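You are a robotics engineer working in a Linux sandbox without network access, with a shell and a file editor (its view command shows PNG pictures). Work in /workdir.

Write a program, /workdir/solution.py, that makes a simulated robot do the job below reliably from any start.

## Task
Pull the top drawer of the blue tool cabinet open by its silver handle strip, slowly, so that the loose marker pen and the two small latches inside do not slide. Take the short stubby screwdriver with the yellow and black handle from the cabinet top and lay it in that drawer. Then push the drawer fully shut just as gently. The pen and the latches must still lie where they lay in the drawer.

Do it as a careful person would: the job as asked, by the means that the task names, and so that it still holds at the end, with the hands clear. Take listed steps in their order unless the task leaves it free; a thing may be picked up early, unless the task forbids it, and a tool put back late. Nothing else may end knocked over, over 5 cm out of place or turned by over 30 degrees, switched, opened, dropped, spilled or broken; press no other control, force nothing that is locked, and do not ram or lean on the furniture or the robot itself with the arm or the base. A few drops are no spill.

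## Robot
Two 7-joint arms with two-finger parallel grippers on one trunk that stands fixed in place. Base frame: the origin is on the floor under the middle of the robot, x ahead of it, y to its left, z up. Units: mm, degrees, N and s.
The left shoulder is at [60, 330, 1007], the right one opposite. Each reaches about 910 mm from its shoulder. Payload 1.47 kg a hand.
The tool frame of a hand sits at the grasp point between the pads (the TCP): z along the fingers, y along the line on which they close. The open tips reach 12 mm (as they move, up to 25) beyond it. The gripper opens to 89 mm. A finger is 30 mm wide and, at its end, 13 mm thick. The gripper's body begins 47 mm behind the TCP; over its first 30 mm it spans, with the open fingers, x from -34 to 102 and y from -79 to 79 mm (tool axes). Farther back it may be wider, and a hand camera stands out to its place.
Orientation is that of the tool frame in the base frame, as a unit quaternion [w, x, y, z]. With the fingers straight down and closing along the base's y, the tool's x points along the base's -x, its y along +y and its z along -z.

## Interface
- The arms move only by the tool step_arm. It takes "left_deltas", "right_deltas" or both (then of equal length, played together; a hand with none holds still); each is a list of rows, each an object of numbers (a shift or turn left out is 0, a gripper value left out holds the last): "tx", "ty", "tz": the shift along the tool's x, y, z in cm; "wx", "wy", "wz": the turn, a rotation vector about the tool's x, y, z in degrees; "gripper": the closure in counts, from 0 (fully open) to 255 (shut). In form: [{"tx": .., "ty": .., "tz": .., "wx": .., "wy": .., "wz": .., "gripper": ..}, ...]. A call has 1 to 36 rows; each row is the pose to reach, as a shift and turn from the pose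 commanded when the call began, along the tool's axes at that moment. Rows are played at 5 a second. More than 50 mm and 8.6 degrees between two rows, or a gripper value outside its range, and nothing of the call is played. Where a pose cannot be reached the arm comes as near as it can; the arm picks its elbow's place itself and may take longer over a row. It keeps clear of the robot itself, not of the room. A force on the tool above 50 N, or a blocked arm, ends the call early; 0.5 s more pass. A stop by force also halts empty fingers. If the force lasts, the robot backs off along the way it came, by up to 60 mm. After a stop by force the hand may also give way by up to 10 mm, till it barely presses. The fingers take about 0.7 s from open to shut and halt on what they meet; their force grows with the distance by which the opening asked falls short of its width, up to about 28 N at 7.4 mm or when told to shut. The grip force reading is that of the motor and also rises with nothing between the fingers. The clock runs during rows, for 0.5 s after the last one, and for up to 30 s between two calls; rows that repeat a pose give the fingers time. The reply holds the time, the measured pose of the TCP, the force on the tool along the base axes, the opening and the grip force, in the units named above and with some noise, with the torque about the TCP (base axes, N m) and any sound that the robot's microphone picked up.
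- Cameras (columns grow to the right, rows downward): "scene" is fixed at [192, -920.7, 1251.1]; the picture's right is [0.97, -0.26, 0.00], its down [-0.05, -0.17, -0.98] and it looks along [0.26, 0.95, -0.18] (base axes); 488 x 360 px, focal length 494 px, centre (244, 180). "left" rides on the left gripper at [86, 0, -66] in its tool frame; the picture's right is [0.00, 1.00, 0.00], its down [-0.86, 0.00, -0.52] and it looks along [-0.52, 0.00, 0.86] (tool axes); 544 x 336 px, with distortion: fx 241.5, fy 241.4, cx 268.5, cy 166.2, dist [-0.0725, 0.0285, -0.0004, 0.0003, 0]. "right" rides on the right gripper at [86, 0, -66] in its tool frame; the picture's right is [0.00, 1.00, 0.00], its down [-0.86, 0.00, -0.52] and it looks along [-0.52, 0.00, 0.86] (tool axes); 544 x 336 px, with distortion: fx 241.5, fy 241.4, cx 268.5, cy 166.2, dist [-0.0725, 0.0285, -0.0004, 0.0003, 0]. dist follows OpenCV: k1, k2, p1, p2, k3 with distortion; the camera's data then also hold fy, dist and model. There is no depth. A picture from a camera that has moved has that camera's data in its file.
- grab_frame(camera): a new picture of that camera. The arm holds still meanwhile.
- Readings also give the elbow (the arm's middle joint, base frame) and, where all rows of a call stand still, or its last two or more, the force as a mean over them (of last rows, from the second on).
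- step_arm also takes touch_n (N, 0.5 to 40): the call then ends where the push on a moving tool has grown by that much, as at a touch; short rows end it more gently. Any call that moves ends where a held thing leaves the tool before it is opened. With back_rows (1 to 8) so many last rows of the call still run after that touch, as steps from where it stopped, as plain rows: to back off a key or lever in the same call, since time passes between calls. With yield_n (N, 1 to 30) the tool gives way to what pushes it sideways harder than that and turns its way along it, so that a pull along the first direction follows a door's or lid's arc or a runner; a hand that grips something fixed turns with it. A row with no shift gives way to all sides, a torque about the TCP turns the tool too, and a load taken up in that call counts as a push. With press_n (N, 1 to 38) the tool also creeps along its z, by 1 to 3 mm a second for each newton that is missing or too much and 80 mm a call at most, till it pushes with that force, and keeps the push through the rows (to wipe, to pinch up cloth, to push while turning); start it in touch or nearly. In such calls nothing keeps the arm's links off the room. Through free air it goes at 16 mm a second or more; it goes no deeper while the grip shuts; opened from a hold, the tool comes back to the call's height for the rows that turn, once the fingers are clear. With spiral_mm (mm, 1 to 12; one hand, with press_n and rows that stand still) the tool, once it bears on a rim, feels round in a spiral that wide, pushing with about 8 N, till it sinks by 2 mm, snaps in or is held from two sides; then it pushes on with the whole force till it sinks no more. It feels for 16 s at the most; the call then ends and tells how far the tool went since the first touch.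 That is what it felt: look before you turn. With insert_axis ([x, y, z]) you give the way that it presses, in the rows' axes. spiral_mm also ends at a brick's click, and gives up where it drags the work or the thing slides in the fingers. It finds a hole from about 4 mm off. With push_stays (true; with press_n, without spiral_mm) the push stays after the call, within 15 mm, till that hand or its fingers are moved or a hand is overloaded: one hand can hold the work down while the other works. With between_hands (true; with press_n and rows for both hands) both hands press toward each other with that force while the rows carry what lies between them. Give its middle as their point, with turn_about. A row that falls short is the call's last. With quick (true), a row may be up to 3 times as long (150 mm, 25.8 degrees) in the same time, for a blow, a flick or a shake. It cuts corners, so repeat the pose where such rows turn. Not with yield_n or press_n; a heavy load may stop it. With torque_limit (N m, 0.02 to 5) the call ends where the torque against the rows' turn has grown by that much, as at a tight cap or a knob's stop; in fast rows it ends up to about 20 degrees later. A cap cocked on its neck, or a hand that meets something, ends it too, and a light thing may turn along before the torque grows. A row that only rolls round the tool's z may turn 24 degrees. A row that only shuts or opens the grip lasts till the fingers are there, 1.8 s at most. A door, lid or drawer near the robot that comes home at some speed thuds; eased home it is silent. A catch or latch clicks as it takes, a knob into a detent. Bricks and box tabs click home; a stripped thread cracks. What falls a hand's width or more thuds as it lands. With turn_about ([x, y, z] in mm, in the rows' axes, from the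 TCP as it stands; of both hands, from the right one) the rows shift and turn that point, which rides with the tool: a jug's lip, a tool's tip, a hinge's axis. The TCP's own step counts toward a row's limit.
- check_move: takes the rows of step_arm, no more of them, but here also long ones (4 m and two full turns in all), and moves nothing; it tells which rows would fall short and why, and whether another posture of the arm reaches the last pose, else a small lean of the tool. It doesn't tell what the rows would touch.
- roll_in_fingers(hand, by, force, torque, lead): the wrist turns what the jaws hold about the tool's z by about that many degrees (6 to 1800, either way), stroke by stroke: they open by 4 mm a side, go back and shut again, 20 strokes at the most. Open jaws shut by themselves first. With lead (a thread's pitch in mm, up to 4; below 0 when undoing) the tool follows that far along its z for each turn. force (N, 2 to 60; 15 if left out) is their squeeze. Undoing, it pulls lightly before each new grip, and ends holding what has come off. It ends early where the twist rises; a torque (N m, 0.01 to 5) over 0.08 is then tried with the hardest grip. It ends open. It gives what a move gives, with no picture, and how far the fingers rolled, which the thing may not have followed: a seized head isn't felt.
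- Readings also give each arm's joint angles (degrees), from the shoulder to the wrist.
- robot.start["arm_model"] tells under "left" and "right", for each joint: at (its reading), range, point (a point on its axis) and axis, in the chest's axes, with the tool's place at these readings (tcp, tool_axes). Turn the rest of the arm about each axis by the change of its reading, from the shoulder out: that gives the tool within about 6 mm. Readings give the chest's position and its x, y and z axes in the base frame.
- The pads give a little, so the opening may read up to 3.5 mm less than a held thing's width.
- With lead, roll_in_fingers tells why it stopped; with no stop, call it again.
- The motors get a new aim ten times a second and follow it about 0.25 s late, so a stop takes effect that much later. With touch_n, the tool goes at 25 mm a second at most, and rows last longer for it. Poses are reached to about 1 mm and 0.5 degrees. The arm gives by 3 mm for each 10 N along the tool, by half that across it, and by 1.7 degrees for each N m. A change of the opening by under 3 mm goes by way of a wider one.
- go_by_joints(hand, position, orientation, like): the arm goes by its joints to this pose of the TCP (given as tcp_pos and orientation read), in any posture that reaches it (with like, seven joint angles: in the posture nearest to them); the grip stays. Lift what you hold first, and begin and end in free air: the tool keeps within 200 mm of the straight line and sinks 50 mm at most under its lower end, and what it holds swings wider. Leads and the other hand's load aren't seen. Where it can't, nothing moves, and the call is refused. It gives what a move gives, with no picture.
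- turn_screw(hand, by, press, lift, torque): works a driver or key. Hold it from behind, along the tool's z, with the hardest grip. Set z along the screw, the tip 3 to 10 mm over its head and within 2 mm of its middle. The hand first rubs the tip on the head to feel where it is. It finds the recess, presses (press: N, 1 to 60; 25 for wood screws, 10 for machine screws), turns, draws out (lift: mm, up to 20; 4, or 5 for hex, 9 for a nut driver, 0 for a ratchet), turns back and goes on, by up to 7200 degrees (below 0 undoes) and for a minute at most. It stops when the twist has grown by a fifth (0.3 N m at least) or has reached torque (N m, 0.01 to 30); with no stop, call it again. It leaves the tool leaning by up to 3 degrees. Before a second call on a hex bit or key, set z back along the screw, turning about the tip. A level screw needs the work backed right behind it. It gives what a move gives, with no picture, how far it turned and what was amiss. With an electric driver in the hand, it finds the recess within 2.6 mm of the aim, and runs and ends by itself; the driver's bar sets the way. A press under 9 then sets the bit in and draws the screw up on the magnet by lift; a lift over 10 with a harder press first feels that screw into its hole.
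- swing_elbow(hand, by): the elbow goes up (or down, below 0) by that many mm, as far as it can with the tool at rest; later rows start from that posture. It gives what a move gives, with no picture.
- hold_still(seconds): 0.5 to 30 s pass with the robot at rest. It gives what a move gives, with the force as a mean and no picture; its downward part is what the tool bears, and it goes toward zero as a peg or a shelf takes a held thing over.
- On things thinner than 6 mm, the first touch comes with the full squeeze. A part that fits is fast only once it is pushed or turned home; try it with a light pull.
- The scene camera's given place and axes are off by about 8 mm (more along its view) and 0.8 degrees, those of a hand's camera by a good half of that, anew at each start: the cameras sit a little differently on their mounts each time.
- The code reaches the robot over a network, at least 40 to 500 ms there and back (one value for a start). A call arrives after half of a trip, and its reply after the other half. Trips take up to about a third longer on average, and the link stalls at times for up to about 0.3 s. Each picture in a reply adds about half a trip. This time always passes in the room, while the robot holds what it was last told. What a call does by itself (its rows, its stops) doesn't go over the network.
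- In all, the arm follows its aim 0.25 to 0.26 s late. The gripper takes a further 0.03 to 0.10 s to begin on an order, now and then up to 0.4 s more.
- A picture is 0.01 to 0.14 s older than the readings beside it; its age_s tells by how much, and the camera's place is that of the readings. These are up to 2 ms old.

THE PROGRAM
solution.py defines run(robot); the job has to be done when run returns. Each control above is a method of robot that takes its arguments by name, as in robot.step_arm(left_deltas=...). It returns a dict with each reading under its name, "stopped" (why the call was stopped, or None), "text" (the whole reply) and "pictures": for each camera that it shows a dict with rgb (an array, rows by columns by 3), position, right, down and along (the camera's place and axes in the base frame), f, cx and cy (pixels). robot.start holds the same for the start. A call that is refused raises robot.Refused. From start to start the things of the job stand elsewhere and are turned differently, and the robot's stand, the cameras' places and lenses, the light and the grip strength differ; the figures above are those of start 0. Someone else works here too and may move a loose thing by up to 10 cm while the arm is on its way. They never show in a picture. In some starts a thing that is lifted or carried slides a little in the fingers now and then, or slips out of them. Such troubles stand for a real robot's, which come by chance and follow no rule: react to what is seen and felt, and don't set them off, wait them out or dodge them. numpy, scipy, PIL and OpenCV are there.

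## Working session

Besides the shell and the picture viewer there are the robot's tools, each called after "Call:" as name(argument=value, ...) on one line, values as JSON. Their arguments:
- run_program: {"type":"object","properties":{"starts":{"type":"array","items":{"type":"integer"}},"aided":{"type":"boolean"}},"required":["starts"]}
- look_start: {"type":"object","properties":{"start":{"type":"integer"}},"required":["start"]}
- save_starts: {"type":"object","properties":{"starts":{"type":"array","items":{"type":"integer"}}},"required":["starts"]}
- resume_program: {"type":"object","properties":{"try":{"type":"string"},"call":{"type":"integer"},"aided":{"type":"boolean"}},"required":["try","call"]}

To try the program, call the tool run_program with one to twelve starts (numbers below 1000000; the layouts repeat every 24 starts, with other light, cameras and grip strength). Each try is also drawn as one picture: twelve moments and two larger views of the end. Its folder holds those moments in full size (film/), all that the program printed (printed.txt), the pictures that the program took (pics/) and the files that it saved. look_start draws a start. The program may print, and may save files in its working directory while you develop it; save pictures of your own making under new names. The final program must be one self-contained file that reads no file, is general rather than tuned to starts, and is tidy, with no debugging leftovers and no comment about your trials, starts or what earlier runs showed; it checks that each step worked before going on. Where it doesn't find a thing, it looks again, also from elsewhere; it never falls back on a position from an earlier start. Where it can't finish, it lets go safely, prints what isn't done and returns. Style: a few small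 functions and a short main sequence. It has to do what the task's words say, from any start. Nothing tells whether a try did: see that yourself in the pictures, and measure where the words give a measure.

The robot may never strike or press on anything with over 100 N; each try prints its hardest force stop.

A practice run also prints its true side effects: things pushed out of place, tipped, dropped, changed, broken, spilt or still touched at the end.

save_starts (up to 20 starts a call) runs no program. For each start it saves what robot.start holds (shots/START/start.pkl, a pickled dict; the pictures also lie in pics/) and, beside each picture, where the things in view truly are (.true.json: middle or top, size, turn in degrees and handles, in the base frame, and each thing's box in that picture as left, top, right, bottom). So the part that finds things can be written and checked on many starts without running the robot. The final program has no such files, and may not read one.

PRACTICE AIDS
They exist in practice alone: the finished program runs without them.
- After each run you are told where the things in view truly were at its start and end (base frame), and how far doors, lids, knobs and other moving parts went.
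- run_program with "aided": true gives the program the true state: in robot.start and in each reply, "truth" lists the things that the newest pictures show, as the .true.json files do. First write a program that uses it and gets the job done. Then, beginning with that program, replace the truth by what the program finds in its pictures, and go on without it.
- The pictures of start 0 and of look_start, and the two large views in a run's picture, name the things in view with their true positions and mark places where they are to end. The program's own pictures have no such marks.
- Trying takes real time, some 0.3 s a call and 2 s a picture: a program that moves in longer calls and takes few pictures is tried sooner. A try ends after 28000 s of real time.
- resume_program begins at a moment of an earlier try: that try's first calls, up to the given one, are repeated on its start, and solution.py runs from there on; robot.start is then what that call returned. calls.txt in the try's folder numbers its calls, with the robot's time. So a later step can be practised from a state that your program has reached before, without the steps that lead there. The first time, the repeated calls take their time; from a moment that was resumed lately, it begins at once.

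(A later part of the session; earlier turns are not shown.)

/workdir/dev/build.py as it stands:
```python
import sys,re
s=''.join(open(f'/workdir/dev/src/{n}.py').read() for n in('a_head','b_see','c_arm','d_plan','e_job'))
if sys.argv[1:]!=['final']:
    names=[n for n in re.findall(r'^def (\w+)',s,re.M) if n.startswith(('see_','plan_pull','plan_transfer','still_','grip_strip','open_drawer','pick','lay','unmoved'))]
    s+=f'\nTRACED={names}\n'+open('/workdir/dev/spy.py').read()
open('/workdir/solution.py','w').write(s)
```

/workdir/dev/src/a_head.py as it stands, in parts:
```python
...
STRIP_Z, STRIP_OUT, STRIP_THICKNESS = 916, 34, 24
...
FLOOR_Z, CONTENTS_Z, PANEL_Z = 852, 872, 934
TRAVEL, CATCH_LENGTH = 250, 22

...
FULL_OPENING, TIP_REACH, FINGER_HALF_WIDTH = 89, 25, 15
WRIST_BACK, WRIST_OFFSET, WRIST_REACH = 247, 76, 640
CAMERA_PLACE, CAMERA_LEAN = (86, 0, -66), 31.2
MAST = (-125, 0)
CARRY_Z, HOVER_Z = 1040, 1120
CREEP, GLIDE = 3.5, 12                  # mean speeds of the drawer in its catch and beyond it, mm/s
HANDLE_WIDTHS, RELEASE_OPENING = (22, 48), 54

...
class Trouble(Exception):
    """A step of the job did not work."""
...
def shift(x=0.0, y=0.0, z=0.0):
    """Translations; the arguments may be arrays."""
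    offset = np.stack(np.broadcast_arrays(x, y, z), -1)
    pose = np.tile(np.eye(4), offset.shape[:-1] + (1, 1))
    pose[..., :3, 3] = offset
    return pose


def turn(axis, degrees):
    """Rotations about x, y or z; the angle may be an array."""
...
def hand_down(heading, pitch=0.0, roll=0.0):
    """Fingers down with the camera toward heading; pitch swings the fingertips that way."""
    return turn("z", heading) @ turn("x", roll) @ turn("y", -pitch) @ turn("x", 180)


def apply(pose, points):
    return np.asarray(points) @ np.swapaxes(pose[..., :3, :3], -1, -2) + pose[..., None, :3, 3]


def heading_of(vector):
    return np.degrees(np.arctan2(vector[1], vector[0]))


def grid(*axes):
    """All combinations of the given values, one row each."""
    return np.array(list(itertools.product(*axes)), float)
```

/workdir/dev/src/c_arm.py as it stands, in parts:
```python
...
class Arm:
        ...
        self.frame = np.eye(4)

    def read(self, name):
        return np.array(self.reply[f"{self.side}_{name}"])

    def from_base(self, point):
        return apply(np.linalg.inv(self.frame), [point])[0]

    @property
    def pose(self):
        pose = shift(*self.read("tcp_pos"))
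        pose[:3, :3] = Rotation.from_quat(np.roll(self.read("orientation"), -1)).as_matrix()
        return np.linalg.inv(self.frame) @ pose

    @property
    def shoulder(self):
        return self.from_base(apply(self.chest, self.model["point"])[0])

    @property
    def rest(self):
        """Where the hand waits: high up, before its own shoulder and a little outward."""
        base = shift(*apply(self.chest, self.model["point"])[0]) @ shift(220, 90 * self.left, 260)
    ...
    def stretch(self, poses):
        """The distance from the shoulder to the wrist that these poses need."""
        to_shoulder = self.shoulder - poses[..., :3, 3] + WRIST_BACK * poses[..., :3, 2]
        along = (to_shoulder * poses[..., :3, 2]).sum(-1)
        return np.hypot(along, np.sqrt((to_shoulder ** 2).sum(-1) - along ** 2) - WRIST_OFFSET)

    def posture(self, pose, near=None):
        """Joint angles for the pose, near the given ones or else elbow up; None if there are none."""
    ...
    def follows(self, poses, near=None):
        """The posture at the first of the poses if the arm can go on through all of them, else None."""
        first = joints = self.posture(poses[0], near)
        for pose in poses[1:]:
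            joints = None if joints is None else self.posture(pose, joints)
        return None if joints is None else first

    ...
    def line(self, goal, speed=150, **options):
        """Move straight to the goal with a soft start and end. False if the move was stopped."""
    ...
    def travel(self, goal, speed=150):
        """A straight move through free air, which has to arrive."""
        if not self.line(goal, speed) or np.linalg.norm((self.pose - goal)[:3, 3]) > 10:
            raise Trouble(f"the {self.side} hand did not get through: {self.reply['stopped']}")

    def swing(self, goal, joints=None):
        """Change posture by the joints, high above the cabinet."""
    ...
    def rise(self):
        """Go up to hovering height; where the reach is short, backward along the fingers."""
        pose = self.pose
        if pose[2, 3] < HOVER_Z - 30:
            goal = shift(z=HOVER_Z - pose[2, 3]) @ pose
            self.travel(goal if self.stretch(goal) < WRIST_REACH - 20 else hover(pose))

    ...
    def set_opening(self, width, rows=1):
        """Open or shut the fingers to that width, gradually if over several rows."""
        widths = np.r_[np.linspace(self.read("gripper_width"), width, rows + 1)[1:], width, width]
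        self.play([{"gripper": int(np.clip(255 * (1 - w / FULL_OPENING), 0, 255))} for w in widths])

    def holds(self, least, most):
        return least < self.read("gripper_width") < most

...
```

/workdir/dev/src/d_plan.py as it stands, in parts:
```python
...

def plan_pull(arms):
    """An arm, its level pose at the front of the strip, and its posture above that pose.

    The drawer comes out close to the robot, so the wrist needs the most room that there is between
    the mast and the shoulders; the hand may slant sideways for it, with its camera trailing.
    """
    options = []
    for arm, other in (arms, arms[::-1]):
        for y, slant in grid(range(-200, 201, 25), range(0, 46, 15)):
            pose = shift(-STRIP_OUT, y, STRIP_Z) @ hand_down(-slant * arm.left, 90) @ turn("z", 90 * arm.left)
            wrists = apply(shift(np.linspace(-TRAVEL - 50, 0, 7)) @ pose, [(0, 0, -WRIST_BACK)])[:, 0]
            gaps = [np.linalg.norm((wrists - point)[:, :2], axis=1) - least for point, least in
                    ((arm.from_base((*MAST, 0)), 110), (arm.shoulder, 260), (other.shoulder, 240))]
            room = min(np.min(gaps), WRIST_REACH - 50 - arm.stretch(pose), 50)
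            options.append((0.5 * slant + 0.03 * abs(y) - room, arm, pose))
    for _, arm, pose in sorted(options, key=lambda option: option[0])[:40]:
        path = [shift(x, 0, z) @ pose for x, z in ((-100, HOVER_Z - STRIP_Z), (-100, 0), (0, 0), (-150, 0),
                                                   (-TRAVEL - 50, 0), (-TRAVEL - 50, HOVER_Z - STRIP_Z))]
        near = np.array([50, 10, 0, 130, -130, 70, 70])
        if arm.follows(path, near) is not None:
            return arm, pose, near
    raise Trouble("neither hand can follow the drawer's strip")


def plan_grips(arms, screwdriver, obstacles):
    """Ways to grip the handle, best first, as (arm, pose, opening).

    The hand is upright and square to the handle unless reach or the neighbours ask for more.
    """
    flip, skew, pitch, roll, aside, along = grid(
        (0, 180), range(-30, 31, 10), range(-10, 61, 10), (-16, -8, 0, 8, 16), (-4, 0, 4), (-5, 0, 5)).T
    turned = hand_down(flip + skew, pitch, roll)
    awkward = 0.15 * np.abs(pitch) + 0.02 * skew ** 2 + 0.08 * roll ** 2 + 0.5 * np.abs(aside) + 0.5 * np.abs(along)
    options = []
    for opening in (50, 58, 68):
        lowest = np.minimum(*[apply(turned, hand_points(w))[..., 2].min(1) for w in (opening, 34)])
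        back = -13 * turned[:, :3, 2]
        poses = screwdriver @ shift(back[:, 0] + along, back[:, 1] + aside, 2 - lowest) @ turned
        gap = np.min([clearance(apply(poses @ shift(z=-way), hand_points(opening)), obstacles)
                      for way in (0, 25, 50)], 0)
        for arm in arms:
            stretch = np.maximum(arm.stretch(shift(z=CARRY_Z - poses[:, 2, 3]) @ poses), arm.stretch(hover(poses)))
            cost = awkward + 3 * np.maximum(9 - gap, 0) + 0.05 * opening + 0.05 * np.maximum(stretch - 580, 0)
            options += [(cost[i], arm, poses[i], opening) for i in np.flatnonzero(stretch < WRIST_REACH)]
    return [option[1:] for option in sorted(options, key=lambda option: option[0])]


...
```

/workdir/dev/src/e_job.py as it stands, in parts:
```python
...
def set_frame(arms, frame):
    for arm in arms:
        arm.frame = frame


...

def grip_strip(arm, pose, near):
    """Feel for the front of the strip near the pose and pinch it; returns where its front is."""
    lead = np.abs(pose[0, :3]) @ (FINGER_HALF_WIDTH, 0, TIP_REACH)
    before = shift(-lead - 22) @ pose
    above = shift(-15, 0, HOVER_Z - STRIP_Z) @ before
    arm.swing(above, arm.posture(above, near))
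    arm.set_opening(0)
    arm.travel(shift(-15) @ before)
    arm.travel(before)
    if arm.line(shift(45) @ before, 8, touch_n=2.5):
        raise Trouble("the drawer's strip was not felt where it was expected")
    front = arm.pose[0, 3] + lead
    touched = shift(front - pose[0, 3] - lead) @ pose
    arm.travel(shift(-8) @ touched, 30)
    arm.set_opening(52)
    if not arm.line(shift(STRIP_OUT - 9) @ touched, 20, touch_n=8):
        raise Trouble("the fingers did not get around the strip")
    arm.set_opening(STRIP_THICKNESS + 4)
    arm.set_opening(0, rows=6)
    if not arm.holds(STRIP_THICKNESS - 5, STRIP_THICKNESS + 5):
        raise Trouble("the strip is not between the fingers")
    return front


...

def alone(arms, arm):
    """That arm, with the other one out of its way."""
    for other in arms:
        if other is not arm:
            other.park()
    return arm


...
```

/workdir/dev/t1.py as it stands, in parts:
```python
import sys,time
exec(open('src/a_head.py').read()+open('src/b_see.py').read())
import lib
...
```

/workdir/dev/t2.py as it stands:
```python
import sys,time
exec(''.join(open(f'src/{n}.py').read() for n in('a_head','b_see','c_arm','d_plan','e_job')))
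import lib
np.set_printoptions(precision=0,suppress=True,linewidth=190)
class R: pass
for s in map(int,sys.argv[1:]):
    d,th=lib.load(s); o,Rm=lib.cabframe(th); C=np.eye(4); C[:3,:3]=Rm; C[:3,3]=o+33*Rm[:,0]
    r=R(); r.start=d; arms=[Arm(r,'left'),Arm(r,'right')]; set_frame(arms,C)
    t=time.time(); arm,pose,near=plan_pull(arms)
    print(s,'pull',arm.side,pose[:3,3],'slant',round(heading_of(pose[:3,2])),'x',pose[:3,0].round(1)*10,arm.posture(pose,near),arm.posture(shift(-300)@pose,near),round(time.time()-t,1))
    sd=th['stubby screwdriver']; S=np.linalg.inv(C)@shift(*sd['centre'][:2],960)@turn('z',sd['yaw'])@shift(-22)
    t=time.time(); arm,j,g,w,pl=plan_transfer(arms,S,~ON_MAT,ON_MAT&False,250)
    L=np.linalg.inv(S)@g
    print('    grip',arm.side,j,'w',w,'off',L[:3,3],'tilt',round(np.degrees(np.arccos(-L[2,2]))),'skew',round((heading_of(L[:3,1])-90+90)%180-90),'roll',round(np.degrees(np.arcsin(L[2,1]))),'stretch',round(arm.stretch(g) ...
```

```bash
cd /workdir/dev; python3 - <<'E'
import re
p='src/d_plan.py'; s=open(p).read()
a=s.index('def plan_pull'); b=s.index('def plan_grips')
s=s[:a]+'''def plan_pull(arms):
    """An arm, its level pose at the front of the strip, and a posture near that pose.

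    The drawer comes out close to the robot, so the hand needs the most room that there is between
    the mast and the shoulders; it may slant inward for that, with its camera trailing.
    """
    near, farthest, options = np.array([50, 10, 0, 130, -130, 70, 70]), TRAVEL + RETREAT, []
    for arm, other in (arms, arms[::-1]):
        for y, slant in grid(range(-220, 221, 10), (0, 15, 25, 35)):
            pose = shift(-STRIP_OUT, y, STRIP_Z) @ hand_down(-slant * arm.left, 90) @ turn("z", 90 * arm.left)
            wrists, cameras = apply(shift(np.linspace(-farthest, 0, 7)) @ pose,
                                    [(0, 0, -WRIST_BACK), (110, 0, -60)]).swapaxes(0, 1)
            gaps = [np.linalg.norm((part - point)[:, :2], axis=1).min() - least for part, point, least in (
                (wrists, arm.from_base(MAST), 135), (wrists, arm.shoulder, 270), (cameras, other.shoulder, 165))]
            room = min(*gaps, WRIST_REACH - 50 - arm.stretch(pose), 30)
            options.append((0.3 * slant + 0.02 * abs(y) - room, arm, pose))
    for _, arm, pose in sorted(options, key=lambda option: option[0])[:40]:
        path = [shift(-x, 0, z - STRIP_Z) @ pose for x, z in (
            (60, HOVER_Z), (60, STRIP_Z), (0, STRIP_Z), (farthest, STRIP_Z), (farthest, HOVER_Z))]
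        if arm.follows(path, near) is not None:
            return arm, pose, near
    raise Trouble("neither hand can follow the drawer's strip")


'''+s[b:]
open(p,'w').write(s)
p='src/a_head.py'; s=open(p).read()
s=s.replace("TRAVEL, CATCH_LENGTH = 250, 22","TRAVEL, CATCH_LENGTH, RETREAT = 240, 24, 35")
s=s.replace("MAST = (-125, 0)\n","MAST = (-125, 0, 0)\nGIVE = 0.15                             # of the arm, sideways, mm/N\n")
open(p,'w').write(s)
p='src/c_arm.py'; s=open(p).read()
s=s.replace('''    @property
    def shoulder(self):''','''    @property
    def force(self):
        return self.read("ft_force") @ self.frame[:3, :3]

    @property
    def shoulder(self):''')
open(p,'w').write(s)
p='src/e_job.py'; s=open(p).read()
a=s.index('def grip_strip'); b=s.index('def alone')
s=s[:a]+'''def grip_strip(arm, pose, near, doubt):
    """Feel for the front of the strip, within doubt of the pose, and pinch it; returns its x."""
    lead = np.abs(pose[0, :3]) @ (FINGER_HALF_WIDTH, 0, TIP_REACH)
    before = shift(-lead - doubt) @ pose
    above = shift(z=HOVER_Z - STRIP_Z) @ before
    arm.swing(above, arm.posture(above, near))
    arm.set_opening(0)
    arm.travel(before, 100)
    if arm.line(shift(2 * doubt) @ before, 8, touch_n=2):
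        raise Trouble("the drawer's strip was not felt where it was expected")
    front = arm.pose[0, 3] + lead
    touched = shift(front - pose[0, 3] - lead) @ pose
    arm.travel(shift(-5) @ touched, 30)
    arm.set_opening(52)
    if not arm.line(shift(RETREAT - 10) @ touched, 20, touch_n=8):
        raise Trouble("the fingers did not get around the strip")
    arm.set_opening(STRIP_THICKNESS + 4)
    arm.set_opening(0, rows=6)
    if not arm.holds(*STRIP_WIDTHS):
        raise Trouble("the strip is not between the fingers")
    return front


def slide_drawer(arm, goal, speed):
    """Slide the held drawer till the hand is at that x, relieving the runners between strokes."""
    start = arm.pose[0, 3]
    for x in np.linspace(start, goal, int(abs(goal - start) / (6.5 * speed)) + 2)[1:]:
        arrived = arm.line(shift(x - arm.pose[0, 3], *GIVE * arm.force[1:]) @ arm.pose, speed)
        if not arrived or not arm.holds(*STRIP_WIDTHS):
            raise Trouble(f"the drawer did not slide: {arm.reply['stopped'] or 'the strip left the fingers'}")


def leave_strip(arm):
    arm.set_opening(STRIP_THICKNESS + 4, rows=3)
    arm.set_opening(52)
    arm.travel(shift(-RETREAT) @ arm.pose, 40)
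    arm.rise()
    arm.set_opening(FULL_OPENING)


def open_drawer(arms, arm, pose, near):
    """Pull the drawer out; the touch and the runners correct the frame. Returns how far it is open."""
    front = grip_strip(arm, pose, near, 30)
    set_frame(arms, arm.frame @ shift(front + STRIP_OUT))
    start = arm.pose
    slide_drawer(arm, start[0, 3] - CATCH_LENGTH, CREEP)
    slide_drawer(arm, start[0, 3] - TRAVEL, GLIDE)
    way = (start - arm.pose)[:3, 3]
    leave_strip(arm)
    set_frame(arms, arm.frame @ shift(y=start[1, 3]) @ turn("z", heading_of(way)) @ shift(y=-start[1, 3]))
    return np.linalg.norm(way[:2])


def shut_drawer(arm, pose, near, opening):
    """Hold the drawer back against its catch, and ease it in till it bears on its stop."""
    front = grip_strip(arm, shift(-opening) @ pose, near, 10)
    home = arm.pose[0, 3] - front - STRIP_OUT
    slide_drawer(arm, home - CATCH_LENGTH, GLIDE)
    slide_drawer(arm, home - 4, CREEP)
    for _ in range(12):
        arm.line(shift(1.5) @ arm.pose, CREEP)
        if arm.force[0] < -10:
            break
    else:
        raise Trouble("the drawer's stop was not felt")
    left_open = home - arm.pose[0, 3]
    arm.line(shift(-2) @ arm.pose, CREEP)
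    leave_strip(arm)
    if left_open > 3:
        raise Trouble(f"the drawer stopped {left_open:.0f} mm short of shut")


'''+s[b:]
open(p,'w').write(s)
p='src/a_head.py'; s=open(p).read()
s=s.replace("HANDLE_WIDTHS, RELEASE_OPENING = (22, 48), 54","STRIP_WIDTHS, HANDLE_WIDTHS, RELEASE_OPENING = (19, 29), (22, 48), 54")
open(p,'w').write(s)
E
python3 build.py; python3 t2.py 0 1 2 4 5 6 9 12 | grep pull
```

```text
0 pull left [-34.   0. 916.] slant 0 x [ -0. -10.   0.] [ 49.  39.   0. 103. -86.  93.  53.] [ 76.  58.   8.  70. -71. 120.  45.] 0.4
1 pull left [-34.  10. 916.] slant -35 x [-6. -8.  0.] [  50.   18.   -0.  138. -163.   66.   83.] [  88.    8.   17.  155. -110.   86.   73.] 0.3
2 pull left [-34. -40. 916.] slant 0 x [ -0. -10.   0.] [  57.   31.    3.  117. -117.   75.   61.] [ 87.  25.  15. 129. -83. 100.  64.] 0.3
4 pull left [-34. -90. 916.] slant 0 x [ -0. -10.   0.] [  57.   31.    3.  117. -117.   75.   61.] [ 87.  25.  15. 129. -83. 100.  64.] 0.3
5 pull right [-34.   0. 916.] slant 0 x [ 0. 10.  0.] [  51.   31.    1.  117. -124.   71.   64.] [ 81.  19.  13. 138. -88.  95.  67.] 0.3
6 pull left [-34. -40. 916.] slant -35 x [-6. -8.  0.] [  50.   18.   -0.  138. -163.   66.   83.] [  88.    8.   17.  155. -110.   86.   73.] 0.3
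9 pull left [-34. -90. 916.] slant -35 x [-6. -8.  0.] [  50.   18.   -0.  138. -163.   66.   83.] [  88.    8.   17.  155. -110.   86.   73.] 0.4
12 pull right [-34.  40. 916.] slant 35 x [-6.  8.  0.] [  50.   18.   -0.  138. -163.   66.   83.] [  88.    8.   17.  155. -110.   86.   73.] 0.3
```

```bash
cd /workdir/dev; python3 - <<'E'
p='src/d_plan.py'; s=open(p).read()
a=s.index('            wrists, cameras ='); b=s.index('            room =')
s=s[:a]+'''            mast, path = arm.from_base(MAST), shift(np.linspace(-farthest, 0, 7)) @ pose
            gaps = [np.linalg.norm((apply(path, [part]) - point)[..., :2], axis=-1).min() - least
                    for part, point, least in (((0, 0, -WRIST_BACK), mast, 135),
                                               ((-WRIST_OFFSET, 0, -WRIST_BACK), mast, 155),
                                               ((0, 0, -WRIST_BACK), arm.shoulder, 270),
                                               (CAMERA_PLACE, other.shoulder, 185))]
'''+s[b:]
open(p,'w').write(s)
E
python3 build.py; python3 t2.py 0 1 2 4 5 6 9 12 | grep pull
```

```text
0 pull left [-34.   0. 916.] slant 0 x [ -0. -10.   0.] [ 49.  39.   0. 103. -86.  93.  53.] [ 76.  58.   8.  70. -71. 120.  45.] 0.4
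1 pull left [-34.  10. 916.] slant -35 x [-6. -8.  0.] [  50.   18.   -0.  138. -163.   66.   83.] [  88.    8.   17.  155. -110.   86.   73.] 0.5
2 pull left [-34. -20. 916.] slant -25 x [-4. -9.  0.] [  49.   21.   -1.  132. -154.   65.   79.] [  84.    9.   15.  153. -106.   87.   72.] 0.5
4 pull left [-34. -70. 916.] slant -25 x [-4. -9.  0.] [  49.   21.   -1.  132. -154.   65.   79.] [  84.    9.   15.  153. -106.   87.   72.] 0.4
5 pull right [-34.   0. 916.] slant 0 x [ 0. 10.  0.] [  51.   31.    1.  117. -124.   71.   64.] [ 81.  19.  13. 138. -88.  95.  67.] 0.3
6 pull left [-34. -40. 916.] slant -35 x [-6. -8.  0.] [  50.   18.   -0.  138. -163.   66.   83.] [  88.    8.   17.  155. -110.   86.   73.] 0.4
9 pull left [-34. -90. 916.] slant -35 x [-6. -8.  0.] [  50.   18.   -0.  138. -163.   66.   83.] [  88.    8.   17.  155. -110.   86.   73.] 0.4
12 pull right [-34.  40. 916.] slant 35 x [-6.  8.  0.] [  50.   18.   -0.  138. -163.   66.   83.] [  88.    8.   17.  155. -110.   86.   73.] 0.5
```

Call:
run_program(starts=[1,4], aided=true)

```text
start 1: the program ran to its end; ended at 291 s after 97 calls; force stops 0; side effects: none; picture: runs/011_start1/film.png
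truly, at the start (base frame, mm): top tool cabinet drawer middle [646.0, -100.0, 872.0], slid to 0.0 (shut 0.0, open 375.0); stubby screwdriver middle [617.0, -349.0, 976.0], turned 50.0 degrees; hex key middle [617.0, -233.0, 962.0], turned -84.0 degrees
truly, at the end (base frame, mm): top tool cabinet drawer middle [646.0, -100.0, 872.0], slid to -0.0 (shut 0.0, open 375.0); stubby screwdriver middle [675.0, -149.0, 868.0], turned 52.0 degrees; latch middle [632.0, -298.0, 859.0], turned 84.0 degrees; marker pen middle [641.0, 129.0, 861.0], turned 128.0 degrees
truly, parts that move: top tool cabinet drawer slides from 0 (shut) to 375 (open) mm: 0 at the start, 0 to 238.3 on the way, -0 at the end; second tool cabinet drawer slides from 0 (shut) to 375 (open) mm: 0 at the start, 0 to 0 on the way, 0 at the end; third tool cabinet drawer slides from 0 (shut) to 375 (open) mm: 0 at the start, 0 to 0 on the way, 0 at the end; fourth tool cabinet drawer slides from 0 (shut) to 375 (open) mm: 0 at the start, 0 to 0 on the way, 0 at the end
Done

start 4: the program ran to its end; ended at 215 s after 73 calls; force stops 0; side effects: none; picture: runs/011_start4/film.png
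truly, at the start (base frame, mm): top tool cabinet drawer middle [696.0, 0.0, 872.0], slid to 0.0 (shut 0.0, open 375.0); stubby screwdriver middle [626.0, 105.0, 976.0], turned 31.0 degrees; hex key middle [708.0, -60.0, 962.0], turned -84.0 degrees
truly, at the end (base frame, mm): top tool cabinet drawer middle [696.0, 0.0, 872.0], slid to -0.0 (shut 0.0, open 375.0); stubby screwdriver middle [693.0, 170.0, 869.0], turned 59.0 degrees; latch middle [699.0, -130.0, 859.0], turned -7.0 degrees; latch middle [847.0, -232.0, 859.0], turned 148.0 degrees; marker pen middle [642.0, 43.0, 861.0], turned -60.0 degrees
truly, parts that move: top tool cabinet drawer slides from 0 (shut) to 375 (open) mm: 0 at the start, 0 to 238.4 on the way, -0 at the end; second tool cabinet drawer slides from 0 (shut) to 375 (open) mm: 0 at the start, 0 to 0 on the way, 0 at the end; third tool cabinet drawer slides from 0 (shut) to 375 (open) mm: 0 at the start, 0 to 0 on the way, 0 at the end; fourth tool cabinet drawer slides from 0 (shut) to 375 (open) mm: 0 at the start, 0 to 0 on the way, 0 at the end
Done
```

```bash
cd /workdir; cut -c1-260 runs/011_start1/log.txt
```

```text
      truth [('inet drawer', [646.0, -100.0, 872.0], 0.0), ('screwdriver', [617.0, -349.0, 976.0], 50.0)]
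   > see_cabinet <[ 512.5 -101.6    0. ] x[100.   2.   0.] z[  0.   0. 100.]> 3.7s
   > frame [ 512.5 -101.6] 1.25
   > plan_pull (left, <[-34.  30. 916.] x[-57. -82.   0.] z[ 82. -57.  -0.]>, [  50   10    0  130 -130   70   70]) 0.4s
1 t7.8 run/alone/park/swing r [280.5, -419.9, 1266.2] F [0.2, 0.7, 0.8] w 88.5 q [-22, -31, 0, 93, 0, 118, -2]  
2 t11.9 open_drawer/g/grip_strip/swing l [418.6, -74.2, 1119.9] F [1.0, 0.3, 0.6] w 88.7 q [52, -18, 2, 139, -146, 37, 62]  
3 t14.0 g/grip_strip/set_opening l [419.5, -74.0, 1120.1] F [0.7, 0.2, 0.4] w 0.2 q [52, -18, 2, 139, -146, 37, 62]  
4 t17.6 grip_strip/travel/line l [418.6, -71.9, 916.6] F [-0.1, 0.4, 0.5] w 0.2 q [53, 11, 5, 148, -155, 72, 81]  
5 t22.6 g/grip_strip/line l [452.2, -72.9, 916.1] F [-1.5, -0.1, 0.5] w 0.2 q [50, 14, 3, 144, -159, 69, 82] STOP stopped in row 21 (left hand): the force on the tool changed by as much as was asked; the  
6 t24.6 grip_strip/travel/line l [447.5, -73.3, 915.8] F [0.2, -0.2, -1.3] w 0.2 q [51, 14, 3, 145, -159, 70, 81]  
7 t26.7 g/grip_strip/set_opening l [447.5, -73.3, 915.8] F [-0.2, -0.4, -0.1] w 52.3 q [51, 14, 3, 145, -159, 70, 81]  
8 t29.7 g/grip_strip/line l [477.2, -72.3, 915.3] F [0.5, -0.8, 0.1] w 52.3 q [48, 16, 2, 141, -163, 68, 83]  
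9 t31.7 g/grip_strip/set_opening l [477.1, -72.3, 915.3] F [-0.4, -0.6, 0.7] w 28.3 q [48, 16, 2, 141, -163, 68, 83]  
10 t34.6 g/grip_strip/set_opening l [477.3, -72.1, 916.2] F [-0.7, 1.7, 4.4] w 24.0 q [48, 16, 1, 141, -163, 68, 83]  
   > grip_strip -30.57793343812489 0.1s
   > frame [ 515.9 -101.5] 1.25
11 t39.6 open_drawer/slide_drawer/line l [474.0, -72.5, 916.1] F [15.7, -6.9, -0.2] w 24.0 q [49, 16, 2, 141, -160, 68, 82]  
12 t47.0 open_drawer/slide_drawer/line l [448.0, -72.1, 916.0] F [3.8, 3.5, 2.0] w 24.0 q [50, 14, 4, 145, -158, 70, 81]  
13 t54.3 open_drawer/slide_drawer/line l [377.9, -71.8, 916.1] F [4.6, 1.5, 0.1] w 24.0 q [55, 8, 10, 152, -147, 74, 78]  
14 t61.6 open_drawer/slide_drawer/line l [307.9, -71.7, 916.2] F [3.8, 5.3, 3.5] w 24.0 q [62, 6, 17, 157, -133, 79, 76]  
15 t69.0 open_drawer/slide_drawer/line l [237.0, -71.3, 916.2] F [5.6, 3.2, -0.3] w 24.0 q [69, 5, 25, 158, -118, 84, 74]  
16 t72.5 open_drawer/leave_strip/set_opening l [236.7, -71.2, 915.9] F [0.2, 0.3, 0.3] w 27.4 q [69, 5, 25, 158, -119, 84, 74]  
17 t74.3 open_drawer/leave_strip/set_opening l [236.7, -71.2, 915.9] F [-0.2, 0.4, 1.1] w 51.7 q [69, 5, 25, 158, -119, 84, 74]  
18 t76.7 leave_strip/travel/line l [197.3, -75.8, 918.4] F [0.4, -0.7, 0.0] w 51.7 q [73, 6, 30, 157, -111, 86, 72]  
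19 t79.4 rise/travel/line l [198.7, -75.2, 1120.7] F [-1.3, -0.3, -0.1] w 51.7 q [73, -34, 20, 154, -100, 56, 38]  
20 t81.4 open_drawer/leave_strip/set_opening l [198.7, -75.3, 1120.5] F [0.7, 0.5, 0.6] w 88.9 q [73, -34, 20, 154, -100, 56, 38]  
   > frame [ 515.2 -101.5] -0.19
   > open_drawer 240.30133166505763 0.2s
21 t83.9 stow_screwdriver/look_in_drawer/look_at/swing l [345.6, -100.7, 1131.3] F [0.3, -0.7, 0.4] w 88.9 q [61, -4, 7, 102, -30, 72, 75]  
22 stow_screwdriver/look_in_drawer/look_at/look grab_frame ['stopped', 'text', 'taken', 'truth', 'pictures']
      truth [('inet drawer', [408.0, -100.0, 872.0], 238.3), ('screwdriver', [617.0, -349.0, 976.0], 50.0), ('latch', [394.0, -298.0, 859.0], 84.0), ('marker pen', [403.0, 129.0, 861.0], 128.0)]
   > see_panel True 0.0s
   > see_screwdriver None 0.1s
   > see_things arr(470, 420) 0.1s
23 t86.6 stow_screwdriver/look_on_top/look_at/swing l [565.2, -101.8, 1237.2] F [0.0, -0.4, 0.8] w 88.9 q [51, 17, 0, 69, -38, 66, 58]  
24 stow_screwdriver/look_on_top/look_at/look grab_frame ['stopped', 'text', 'taken', 'truth', 'pictures']
      truth [('inet drawer', [408.0, -100.0, 872.0], 238.3), ('screwdriver', [617.0, -349.0, 976.0], 50.0), ('latch', [394.0, -298.0, 859.0], 84.0), ('marker pen', [403.0, 129.0, 861.0], 128.0)]
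   > see_screwdriver <[  93.9 -263.6  960. ] x[60. 80.  0.] z[  0.   0. 100.]> 0.7s
25 t90.7 look_on_top/alone/park/swing l [279.4, 420.8, 1266.5] F [-0.3, -0.5, 1.2] w 88.9 q [-22, -31, 0, 93, 0, 118, -2]  
26 t93.2 stow_screwdriver/look_on_top/look_at/swing r [568.6, -362.8, 1128.9] F [0.0, 0.6, 0.5] w 88.5 q [-6, -17, 2, 120, 1, 46, -1]  
27 stow_screwdriver/look_on_top/look_at/look grab_frame ['stopped', 'text', 'taken', 'truth', 'pictures']
      truth [('inet drawer', [408.0, -100.0, 872.0], 238.3), ('screwdriver', [617.0, -349.0, 976.0], 50.0), ('latch', [394.0, -298.0, 859.0], 84.0), ('marker pen', [403.0, 129.0, 861.0], 128.0)]
   > see_screwdriver <[  86.5 -263.2  960. ] x[65. 76.  0.] z[  0.   0. 100.]> 0.7s
   > see_things arr(470, 420) 0.1s
   > see_tools arr(470, 420) 0.2s
   > plan_transfer (right, [ -3.7  15.    0.   72.8   0.   92.2 -53.2], <[  86.5 -263.2  986.1] x[65. 76.  0.] z[   0.   -0. -100.]>, 58, <[-106.3  -48.   878.1] x[43. 90.  0.] z[   0.   -0. -100.]>) 2.2s
28 t99.3 stow_screwdriver/g/pick/swing r [601.1, -365.3, 1119.7] F [1.2, -0.3, -1.0] w 88.5 q [-5, 15, 1, 72, 0, 92, -53]  
29 t101.2 pick/travel/line r [600.4, -365.2, 1046.5] F [0.0, 0.0, 0.2] w 88.5 q [-5, 12, 1, 89, 0, 79, -53]  
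30 pick/g/still_there/look grab_frame 
      truth [('inet drawer', [408.0, -100.0, 872.0], 238.3), ('screwdriver', [679.0, -366.0, 976.0], 56.0), ('latch', [394.0, -298.0, 859.0], 84.0), ('marker pen', [403.0, 129.0, 861.0], 128.0)]
   > see_screwdriver <[ 150.1 -283.4  960. ] x[47. 88.  0.] z[  0.   0. 100.]> 0.6s
   > still_there False 0.6s
31 t103.9 g/pick/set_opening r [600.4, -365.2, 1046.6] F [0.4, 0.3, -0.3] w 88.5 q [-5, 12, 1, 89, 0, 79, -53]  
   > pick False 0.7s
32 t105.9 rise/travel/line r [601.6, -365.3, 1120.3] F [0.0, 0.3, -0.6] w 88.5 q [-4, 15, 1, 73, -1, 92, -53]  
33 t108.1 stow_screwdriver/look_on_top/look_at/swing r [561.1, -362.3, 1128.6] F [-0.3, 0.2, 0.0] w 88.5 q [-5, -18, 1, 121, 0, 46, 0]  
34 stow_screwdriver/look_on_top/look_at/look grab_frame 
      truth [('inet drawer', [408.0, -100.0, 872.0], 238.3), ('screwdriver', [679.0, -366.0, 976.0], 56.0), ('latch', [394.0, -298.0, 859.0], 84.0), ('marker pen', [403.0, 129.0, 861.0], 128.0)]
   > see_screwdriver <[ 148.6 -281.2  960. ] x[51. 86.  0.] z[  0.   0. 100.]> 0.6s
   > see_things arr(470, 420) 0.1s
   > see_tools arr(470, 420) 0.2s
   > plan_transfer (right, [ -4.9  33.5   0.   44.9  -0.  101.6 -73.7], <[ 145.1 -279.1  986.1] x[36. 93.  0.] z[   0.   -0. -100.]>, 58, <[-109.1  -61.1  878.1] x[59. 81.  0.] z[   0.   -0. -100.]>) 2.2s
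35 t114.5 stow_screwdriver/g/pick/swing r [659.6, -381.0, 1120.0] F [-0.3, -0.7, 0.0] w 88.5 q [-6, 34, 2, 44, -2, 102, -73]  
36 t116.5 pick/travel/line r [660.4, -380.4, 1047.4] F [0.1, 0.5, -0.2] w 88.5 q [-7, 27, 3, 68, -1, 85, -73]  
37 pick/g/still_there/look grab_frame 
      truth [('inet drawer', [408.0, -100.0, 872.0], 238.3), ('screwdriver', [679.0, -366.0, 976.0], 56.0), ('latch', [394.0, -298.0, 859.0], 84.0), ('marker pen', [403.0, 129.0, 861.0], 128.0)]
   > see_screwdriver <[ 149.7 -284.5  960. ] x[51. 86.  0.] z[  0.   0. 100.]> 0.7s
   > still_there True 0.7s
38 t119.5 g/pick/set_opening r [660.4, -380.3, 1047.4] F [0.4, 0.4, 0.2] w 58.1 q [-7, 27, 3, 68, -1, 85, -73]  
39 t124.2 g/pick/line r [658.2, -381.0, 984.7] F [0.3, -0.1, -0.1] w 58.1 q [-7, 25, 3, 80, -1, 74, -73]  
40 pick/g/still_there/look grab_frame 
      truth [('inet drawer', [408.0, -100.0, 872.0], 238.3), ('screwdriver', [679.0, -366.0, 976.0], 56.0), ('latch', [394.0, -298.0, 859.0], 84.0), ('marker pen', [403.0, 129.0, 861.0], 128.0)]
   > see_screwdriver <[ 149.9 -283.2  960. ] x[53. 85.  0.] z[  0.   0. 100.]> 0.5s
   > still_there True 0.6s
41 t129.0 g/pick/set_opening r [658.3, -381.2, 985.4] F [-0.7, 0.6, 0.0] w 38.7 q [-7, 25, 3, 80, -1, 74, -73]  
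   > pick True 1.3s
42 t131.4 g/lay/line r [660.0, -380.8, 1037.8] F [-0.3, 0.2, -0.2] w 0.0 q [-7, 26, 3, 70, -2, 84, -73] STOP stopped in row 6 (right hand): the held thing left the tool; the commanded pose is now the 
43 t133.4 rise/travel/line r [660.7, -381.8, 1117.8] F [-0.4, -0.3, 0.3] w 0.0 q [-6, 34, 3, 45, -2, 101, -73]  
44 t135.6 g/lay/set_opening r [660.8, -381.8, 1117.4] F [-0.5, 0.7, -0.2] w 88.5 q [-6, 34, 3, 45, -2, 101, -73]  
   > lay False 0.0s
45 t139.2 stow_screwdriver/look_in_drawer/look_at/swing r [345.5, -101.3, 1131.2] F [-0.2, 0.1, 0.3] w 88.5 q [42, -39, 7, 133, -20, 66, 54]  
46 stow_screwdriver/look_in_drawer/look_at/look grab_frame 
      truth [('inet drawer', [408.0, -100.0, 872.0], 238.3), ('screwdriver', [679.0, -366.0, 976.0], 52.0), ('latch', [394.0, -298.0, 859.0], 84.0), ('marker pen', [403.0, 129.0, 861.0], 128.0)]
   > see_panel True 0.0s
   > see_screwdriver None 0.1s
   > see_things arr(470, 420) 0.1s
47 t142.8 stow_screwdriver/look_on_top/look_at/swing r [646.0, -102.2, 1259.7] F [-0.3, -0.8, 0.4] w 88.5 q [25, 17, 1, 58, -14, 77, 26]  
48 stow_screwdriver/look_on_top/look_at/look grab_frame 
      truth [('inet drawer', [408.0, -100.0, 872.0], 238.3), ('screwdriver', [679.0, -366.0, 976.0], 52.0), ('latch', [394.0, -298.0, 859.0], 84.0), ('marker pen', [403.0, 129.0, 861.0], 128.0)]
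   > see_screwdriver <[ 151.2 -275.8  960. ] x[56. 83.  0.] z[  0.   0. 100.]> 0.6s
49 t146.9 stow_screwdriver/look_on_top/look_at/swing r [626.6, -374.4, 1129.0] F [0.0, 0.0, -0.5] w 88.5 q [-4, -5, -1, 109, 0, 46, 0]  
50 stow_screwdriver/look_on_top/look_at/look grab_frame 
      truth [('inet drawer', [408.0, -100.0, 872.0], 238.3), ('screwdriver', [679.0, -366.0, 976.0], 52.0), ('latch', [394.0, -298.0, 859.0], 84.0), ('marker pen', [403.0, 129.0, 861.0], 128.0)]
   > see_screwdriver <[ 148.7 -280.   960. ] x[58. 82.  0.] z[  0.   0. 100.]> 0.5s
   > see_things arr(470, 420) 0.1s
   > see_tools arr(470, 420) 0.2s
   > plan_transfer (right, [ -2.4  18.6   0.3  69.6  -4.5  85.  123.4], <[ 147.2 -279.   990.1] x[-58. -82.   0.] z[ 11.  -8. -99.]>, 58, <[-95.8 -63.  882.1] x[-58. -82.   0.] z[ 11.  -8. -99.]>) 1.7s
51 t154.3 stow_screwdriver/g/pick/swing r [646.2, -370.4, 1120.2] F [0.2, 0.5, 0.2] w 88.5 q [-2, 19, -1, 70, -4, 85, 123]  
52 t156.3 pick/travel/line r [652.9, -375.3, 1047.3] F [0.0, 1.0, 0.5] w 88.5 q [-2, 18, -2, 83, -4, 73, 123]  
53 pick/g/still_there/look grab_frame 
      truth [('inet drawer', [408.0, -100.0, 872.0], 238.3), ('screwdriver', [679.0, -366.0, 976.0], 52.0), ('latch', [394.0, -298.0, 859.0], 84.0), ('marker pen', [403.0, 129.0, 861.0], 128.0)]
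   > see_screwdriver <[ 152.1 -281.1  960. ] x[58. 81.  0.] z[  0.   0. 100.]> 0.6s
   > still_there True 0.6s
54 t159.5 g/pick/set_opening r [653.1, -375.4, 1047.2] F [-0.4, 0.6, -0.4] w 57.7 q [-2, 18, -2, 83, -4, 72, 124]  
55 t164.0 g/pick/line r [663.4, -381.8, 991.8] F [0.7, -0.1, -0.5] w 57.7 q [-2, 20, -2, 88, -4, 64, 123]  
56 pick/g/still_there/look grab_frame 
      truth [('inet drawer', [408.0, -100.0, 872.0], 238.3), ('screwdriver', [679.0, -366.0, 976.0], 52.0), ('latch', [394.0, -298.0, 859.0], 84.0), ('marker pen', [403.0, 129.0, 861.0], 128.0)]
   > see_screwdriver <[ 150.9 -282.1  960. ] x[58. 81.  0.] z[  0.   0. 100.]> 0.6s
   > still_there True 0.6s
57 t169.2 g/pick/set_opening r [663.8, -381.4, 992.0] F [0.8, 0.9, -0.1] w 36.5 q [-2, 20, -2, 88, -4, 65, 123]  
   > pick True 1.3s
58 t171.4 g/lay/line r [661.0, -381.7, 1041.1] F [-0.8, -0.9, -1.4] w 36.5 q [-2, 20, -2, 81, -4, 72, 123]  
59 t176.2 g/lay/line r [586.4, -164.3, 1039.2] F [-0.1, -0.5, 0.1] w 36.5 q [15, 11, 6, 93, -8, 72, 148]  
60 t179.9 g/lay/line r [417.5, -162.9, 1041.9] F [0.0, -0.2, -0.6] w 36.5 q [18, -19, 9, 125, -4, 71, 154]  
61 t183.5 g/lay/line r [420.2, -164.7, 916.6] F [0.1, 0.2, -0.5] w 36.5 q [17, -13, 11, 140, -6, 49, 157]  
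62 t187.8 lay/set_down/line r [420.9, -164.9, 884.3] F [0.5, 0.3, -0.9] w 36.5 q [16, -10, 12, 143, -8, 43, 158] STOP stopped in row 17 (right hand): the force on the tool changed by as much as was asked; the 
63 t190.6 lay/set_down/set_opening r [420.7, -164.9, 884.3] F [-0.3, -0.8, 0.3] w 42.4 q [16, -10, 11, 143, -8, 43, 158]  
64 t192.4 lay/set_down/set_opening r [420.7, -164.9, 884.3] F [-0.1, -0.1, 0.1] w 54.1 q [16, -10, 11, 143, -8, 43, 158]  
65 t194.7 set_down/travel/line r [420.9, -164.6, 923.1] F [0.0, 0.9, 0.3] w 54.1 q [16, -14, 11, 140, -6, 50, 156]  
66 t197.5 rise/travel/line r [421.7, -164.2, 1120.9] F [0.7, -0.5, 0.3] w 54.1 q [15, -18, 11, 111, -3, 83, 151]  
67 t199.4 lay/set_down/set_opening r [421.7, -164.2, 1120.8] F [0.7, 0.3, 0.3] w 88.7 q [15, -18, 11, 111, -3, 83, 151]  
   > lay True 0.1s
68 t202.5 stow_screwdriver/look_in_drawer/look_at/swing r [345.1, -100.6, 1130.5] F [0.3, 0.0, -0.9] w 88.7 q [45, -39, 6, 133, -22, 66, 55]  
69 stow_screwdriver/look_in_drawer/look_at/look grab_frame 
      truth [('inet drawer', [408.0, -100.0, 872.0], 238.3), ('screwdriver', [436.0, -149.0, 868.0], 52.0), ('latch', [394.0, -298.0, 859.0], 84.0), ('marker pen', [403.0, 129.0, 861.0], 128.0)]
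   > see_panel True 0.0s
   > see_screwdriver <[-94.  -63.1 852. ] x[54. 84.  0.] z[  0.   0. 100.]> 0.4s
   > see_things arr(470, 420) 0.1s
70 t206.1 run/alone/park/swing r [279.8, -420.0, 1267.2] F [-0.1, 0.3, -0.6] w 88.7 q [-21, -31, 0, 93, -1, 118, -2]  
71 t209.4 shut_drawer/g/grip_strip/swing l [201.2, -70.4, 1119.4] F [0.0, -0.2, 0.7] w 88.9 q [77, -36, 16, 156, -103, 56, 38]  
72 t211.6 g/grip_strip/set_opening l [201.9, -70.4, 1120.0] F [-0.4, 0.7, 0.0] w 0.0 q [77, -36, 16, 156, -103, 56, 38]  
73 t215.1 grip_strip/travel/line l [201.2, -68.9, 915.9] F [-0.2, -0.1, -0.6] w 0.0 q [74, 4, 27, 160, -114, 85, 74]  
74 t217.9 g/grip_strip/line l [214.0, -70.8, 916.0] F [-1.1, 0.2, -0.1] w 0.0 q [72, 4, 26, 160, -116, 84, 74] STOP stopped in row 9 (left hand): the force on the tool changed by as much as was asked; the c 
75 t219.9 grip_strip/travel/line l [208.2, -70.5, 916.2] F [-0.5, -0.2, 0.1] w 0.0 q [73, 5, 27, 159, -115, 85, 74]  
76 t221.9 g/grip_strip/set_opening l [208.3, -70.4, 916.1] F [0.1, 0.1, 0.0] w 52.2 q [73, 5, 27, 159, -115, 85, 74]  
77 t224.9 g/grip_strip/line l [239.0, -71.0, 916.7] F [-0.9, -0.1, 0.4] w 52.2 q [69, 4, 23, 160, -122, 82, 75]  
78 t226.9 g/grip_strip/set_opening l [239.0, -71.0, 916.6] F [0.7, -0.2, 0.2] w 28.5 q [69, 4, 23, 160, -122, 82, 75]  
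79 t229.7 g/grip_strip/set_opening l [239.1, -71.1, 916.3] F [-1.4, 2.3, 0.1] w 23.9 q [69, 4, 23, 160, -122, 82, 75]  
   > grip_strip -272.1793859168299 0.1s
80 t237.0 shut_drawer/slide_drawer/line l [308.3, -71.0, 916.2] F [-4.7, 1.0, 0.4] w 23.9 q [61, 5, 16, 158, -138, 78, 77]  
81 t244.6 shut_drawer/slide_drawer/line l [381.3, -71.3, 916.2] F [-5.2, 3.2, 0.7] w 23.9 q [53, 8, 9, 153, -152, 74, 80]  
82 t252.0 shut_drawer/slide_drawer/line l [454.6, -71.8, 916.0] F [-4.3, 2.6, 0.3] w 23.9 q [47, 14, 4, 144, -163, 69, 83]  
83 t258.7 shut_drawer/slide_drawer/line l [476.9, -71.9, 916.2] F [3.1, -5.0, -0.3] w 23.9 q [46, 16, 3, 141, -165, 68, 83]  
84 t260.7 run/shut_drawer/line l [477.0, -71.8, 916.3] F [1.2, -4.9, 0.6] w 23.9 q [46, 15, 3, 141, -165, 68, 83]  heard: click
85 t262.6 run/shut_drawer/line l [477.4, -71.7, 916.2] F [-0.8, -3.3, -0.5] w 23.9 q [46, 16, 3, 141, -166, 68, 83]  
86 t264.6 run/shut_drawer/line l [478.0, -71.5, 915.8] F [-2.9, -2.2, 0.4] w 23.9 q [46, 16, 3, 141, -166, 68, 84]  
87 t266.6 run/shut_drawer/line l [478.3, -71.5, 915.8] F [-3.4, -0.7, 0.9] w 23.9 q [46, 16, 3, 141, -166, 68, 84]  
88 t268.6 run/shut_drawer/line l [478.5, -71.6, 915.8] F [-4.6, -1.8, 0.4] w 23.9 q [46, 16, 3, 141, -166, 68, 84]  
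89 t270.5 run/shut_drawer/line l [478.6, -71.7, 916.1] F [-9.4, 1.0, 1.5] w 23.9 q [46, 16, 3, 141, -166, 68, 84]  
90 t272.5 run/shut_drawer/line l [478.7, -71.7, 916.1] F [-10.8, 1.5, 0.2] w 23.9 q [46, 16, 3, 141, -167, 68, 84]  
91 t274.4 run/shut_drawer/line l [478.8, -71.8, 916.1] F [-5.8, -0.9, -0.1] w 23.9 q [46, 16, 3, 141, -166, 68, 84]  
92 t277.9 shut_drawer/leave_strip/set_opening l [478.9, -71.8, 916.3] F [-0.4, 0.4, -0.5] w 28.9 q [46, 16, 3, 141, -166, 68, 84]  
93 t279.7 shut_drawer/leave_strip/set_opening l [478.9, -71.8, 916.3] F [-0.1, -0.1, -0.4] w 51.5 q [46, 16, 3, 141, -166, 68, 84]  
94 t282.1 leave_strip/travel/line l [448.1, -70.8, 915.6] F [0.0, 0.3, 0.0] w 51.5 q [47, 13, 5, 145, -162, 70, 82]  
95 t284.9 rise/travel/line l [448.3, -71.9, 1121.4] F [0.6, 0.2, 0.1] w 51.5 q [44, -14, 5, 136, -155, 34, 70]  
96 t286.9 shut_drawer/leave_strip/set_opening l [448.2, -72.0, 1121.1] F [-0.3, -1.1, -0.7] w 88.9 q [44, -14, 5, 136, -155, 34, 70]  
97 t291.2 run/run/park/swing l [280.3, 419.9, 1267.1] F [-1.4, 0.5, 0.0] w 88.9 q [-21, -31, 0, 93, 0, 118, -2]  
```

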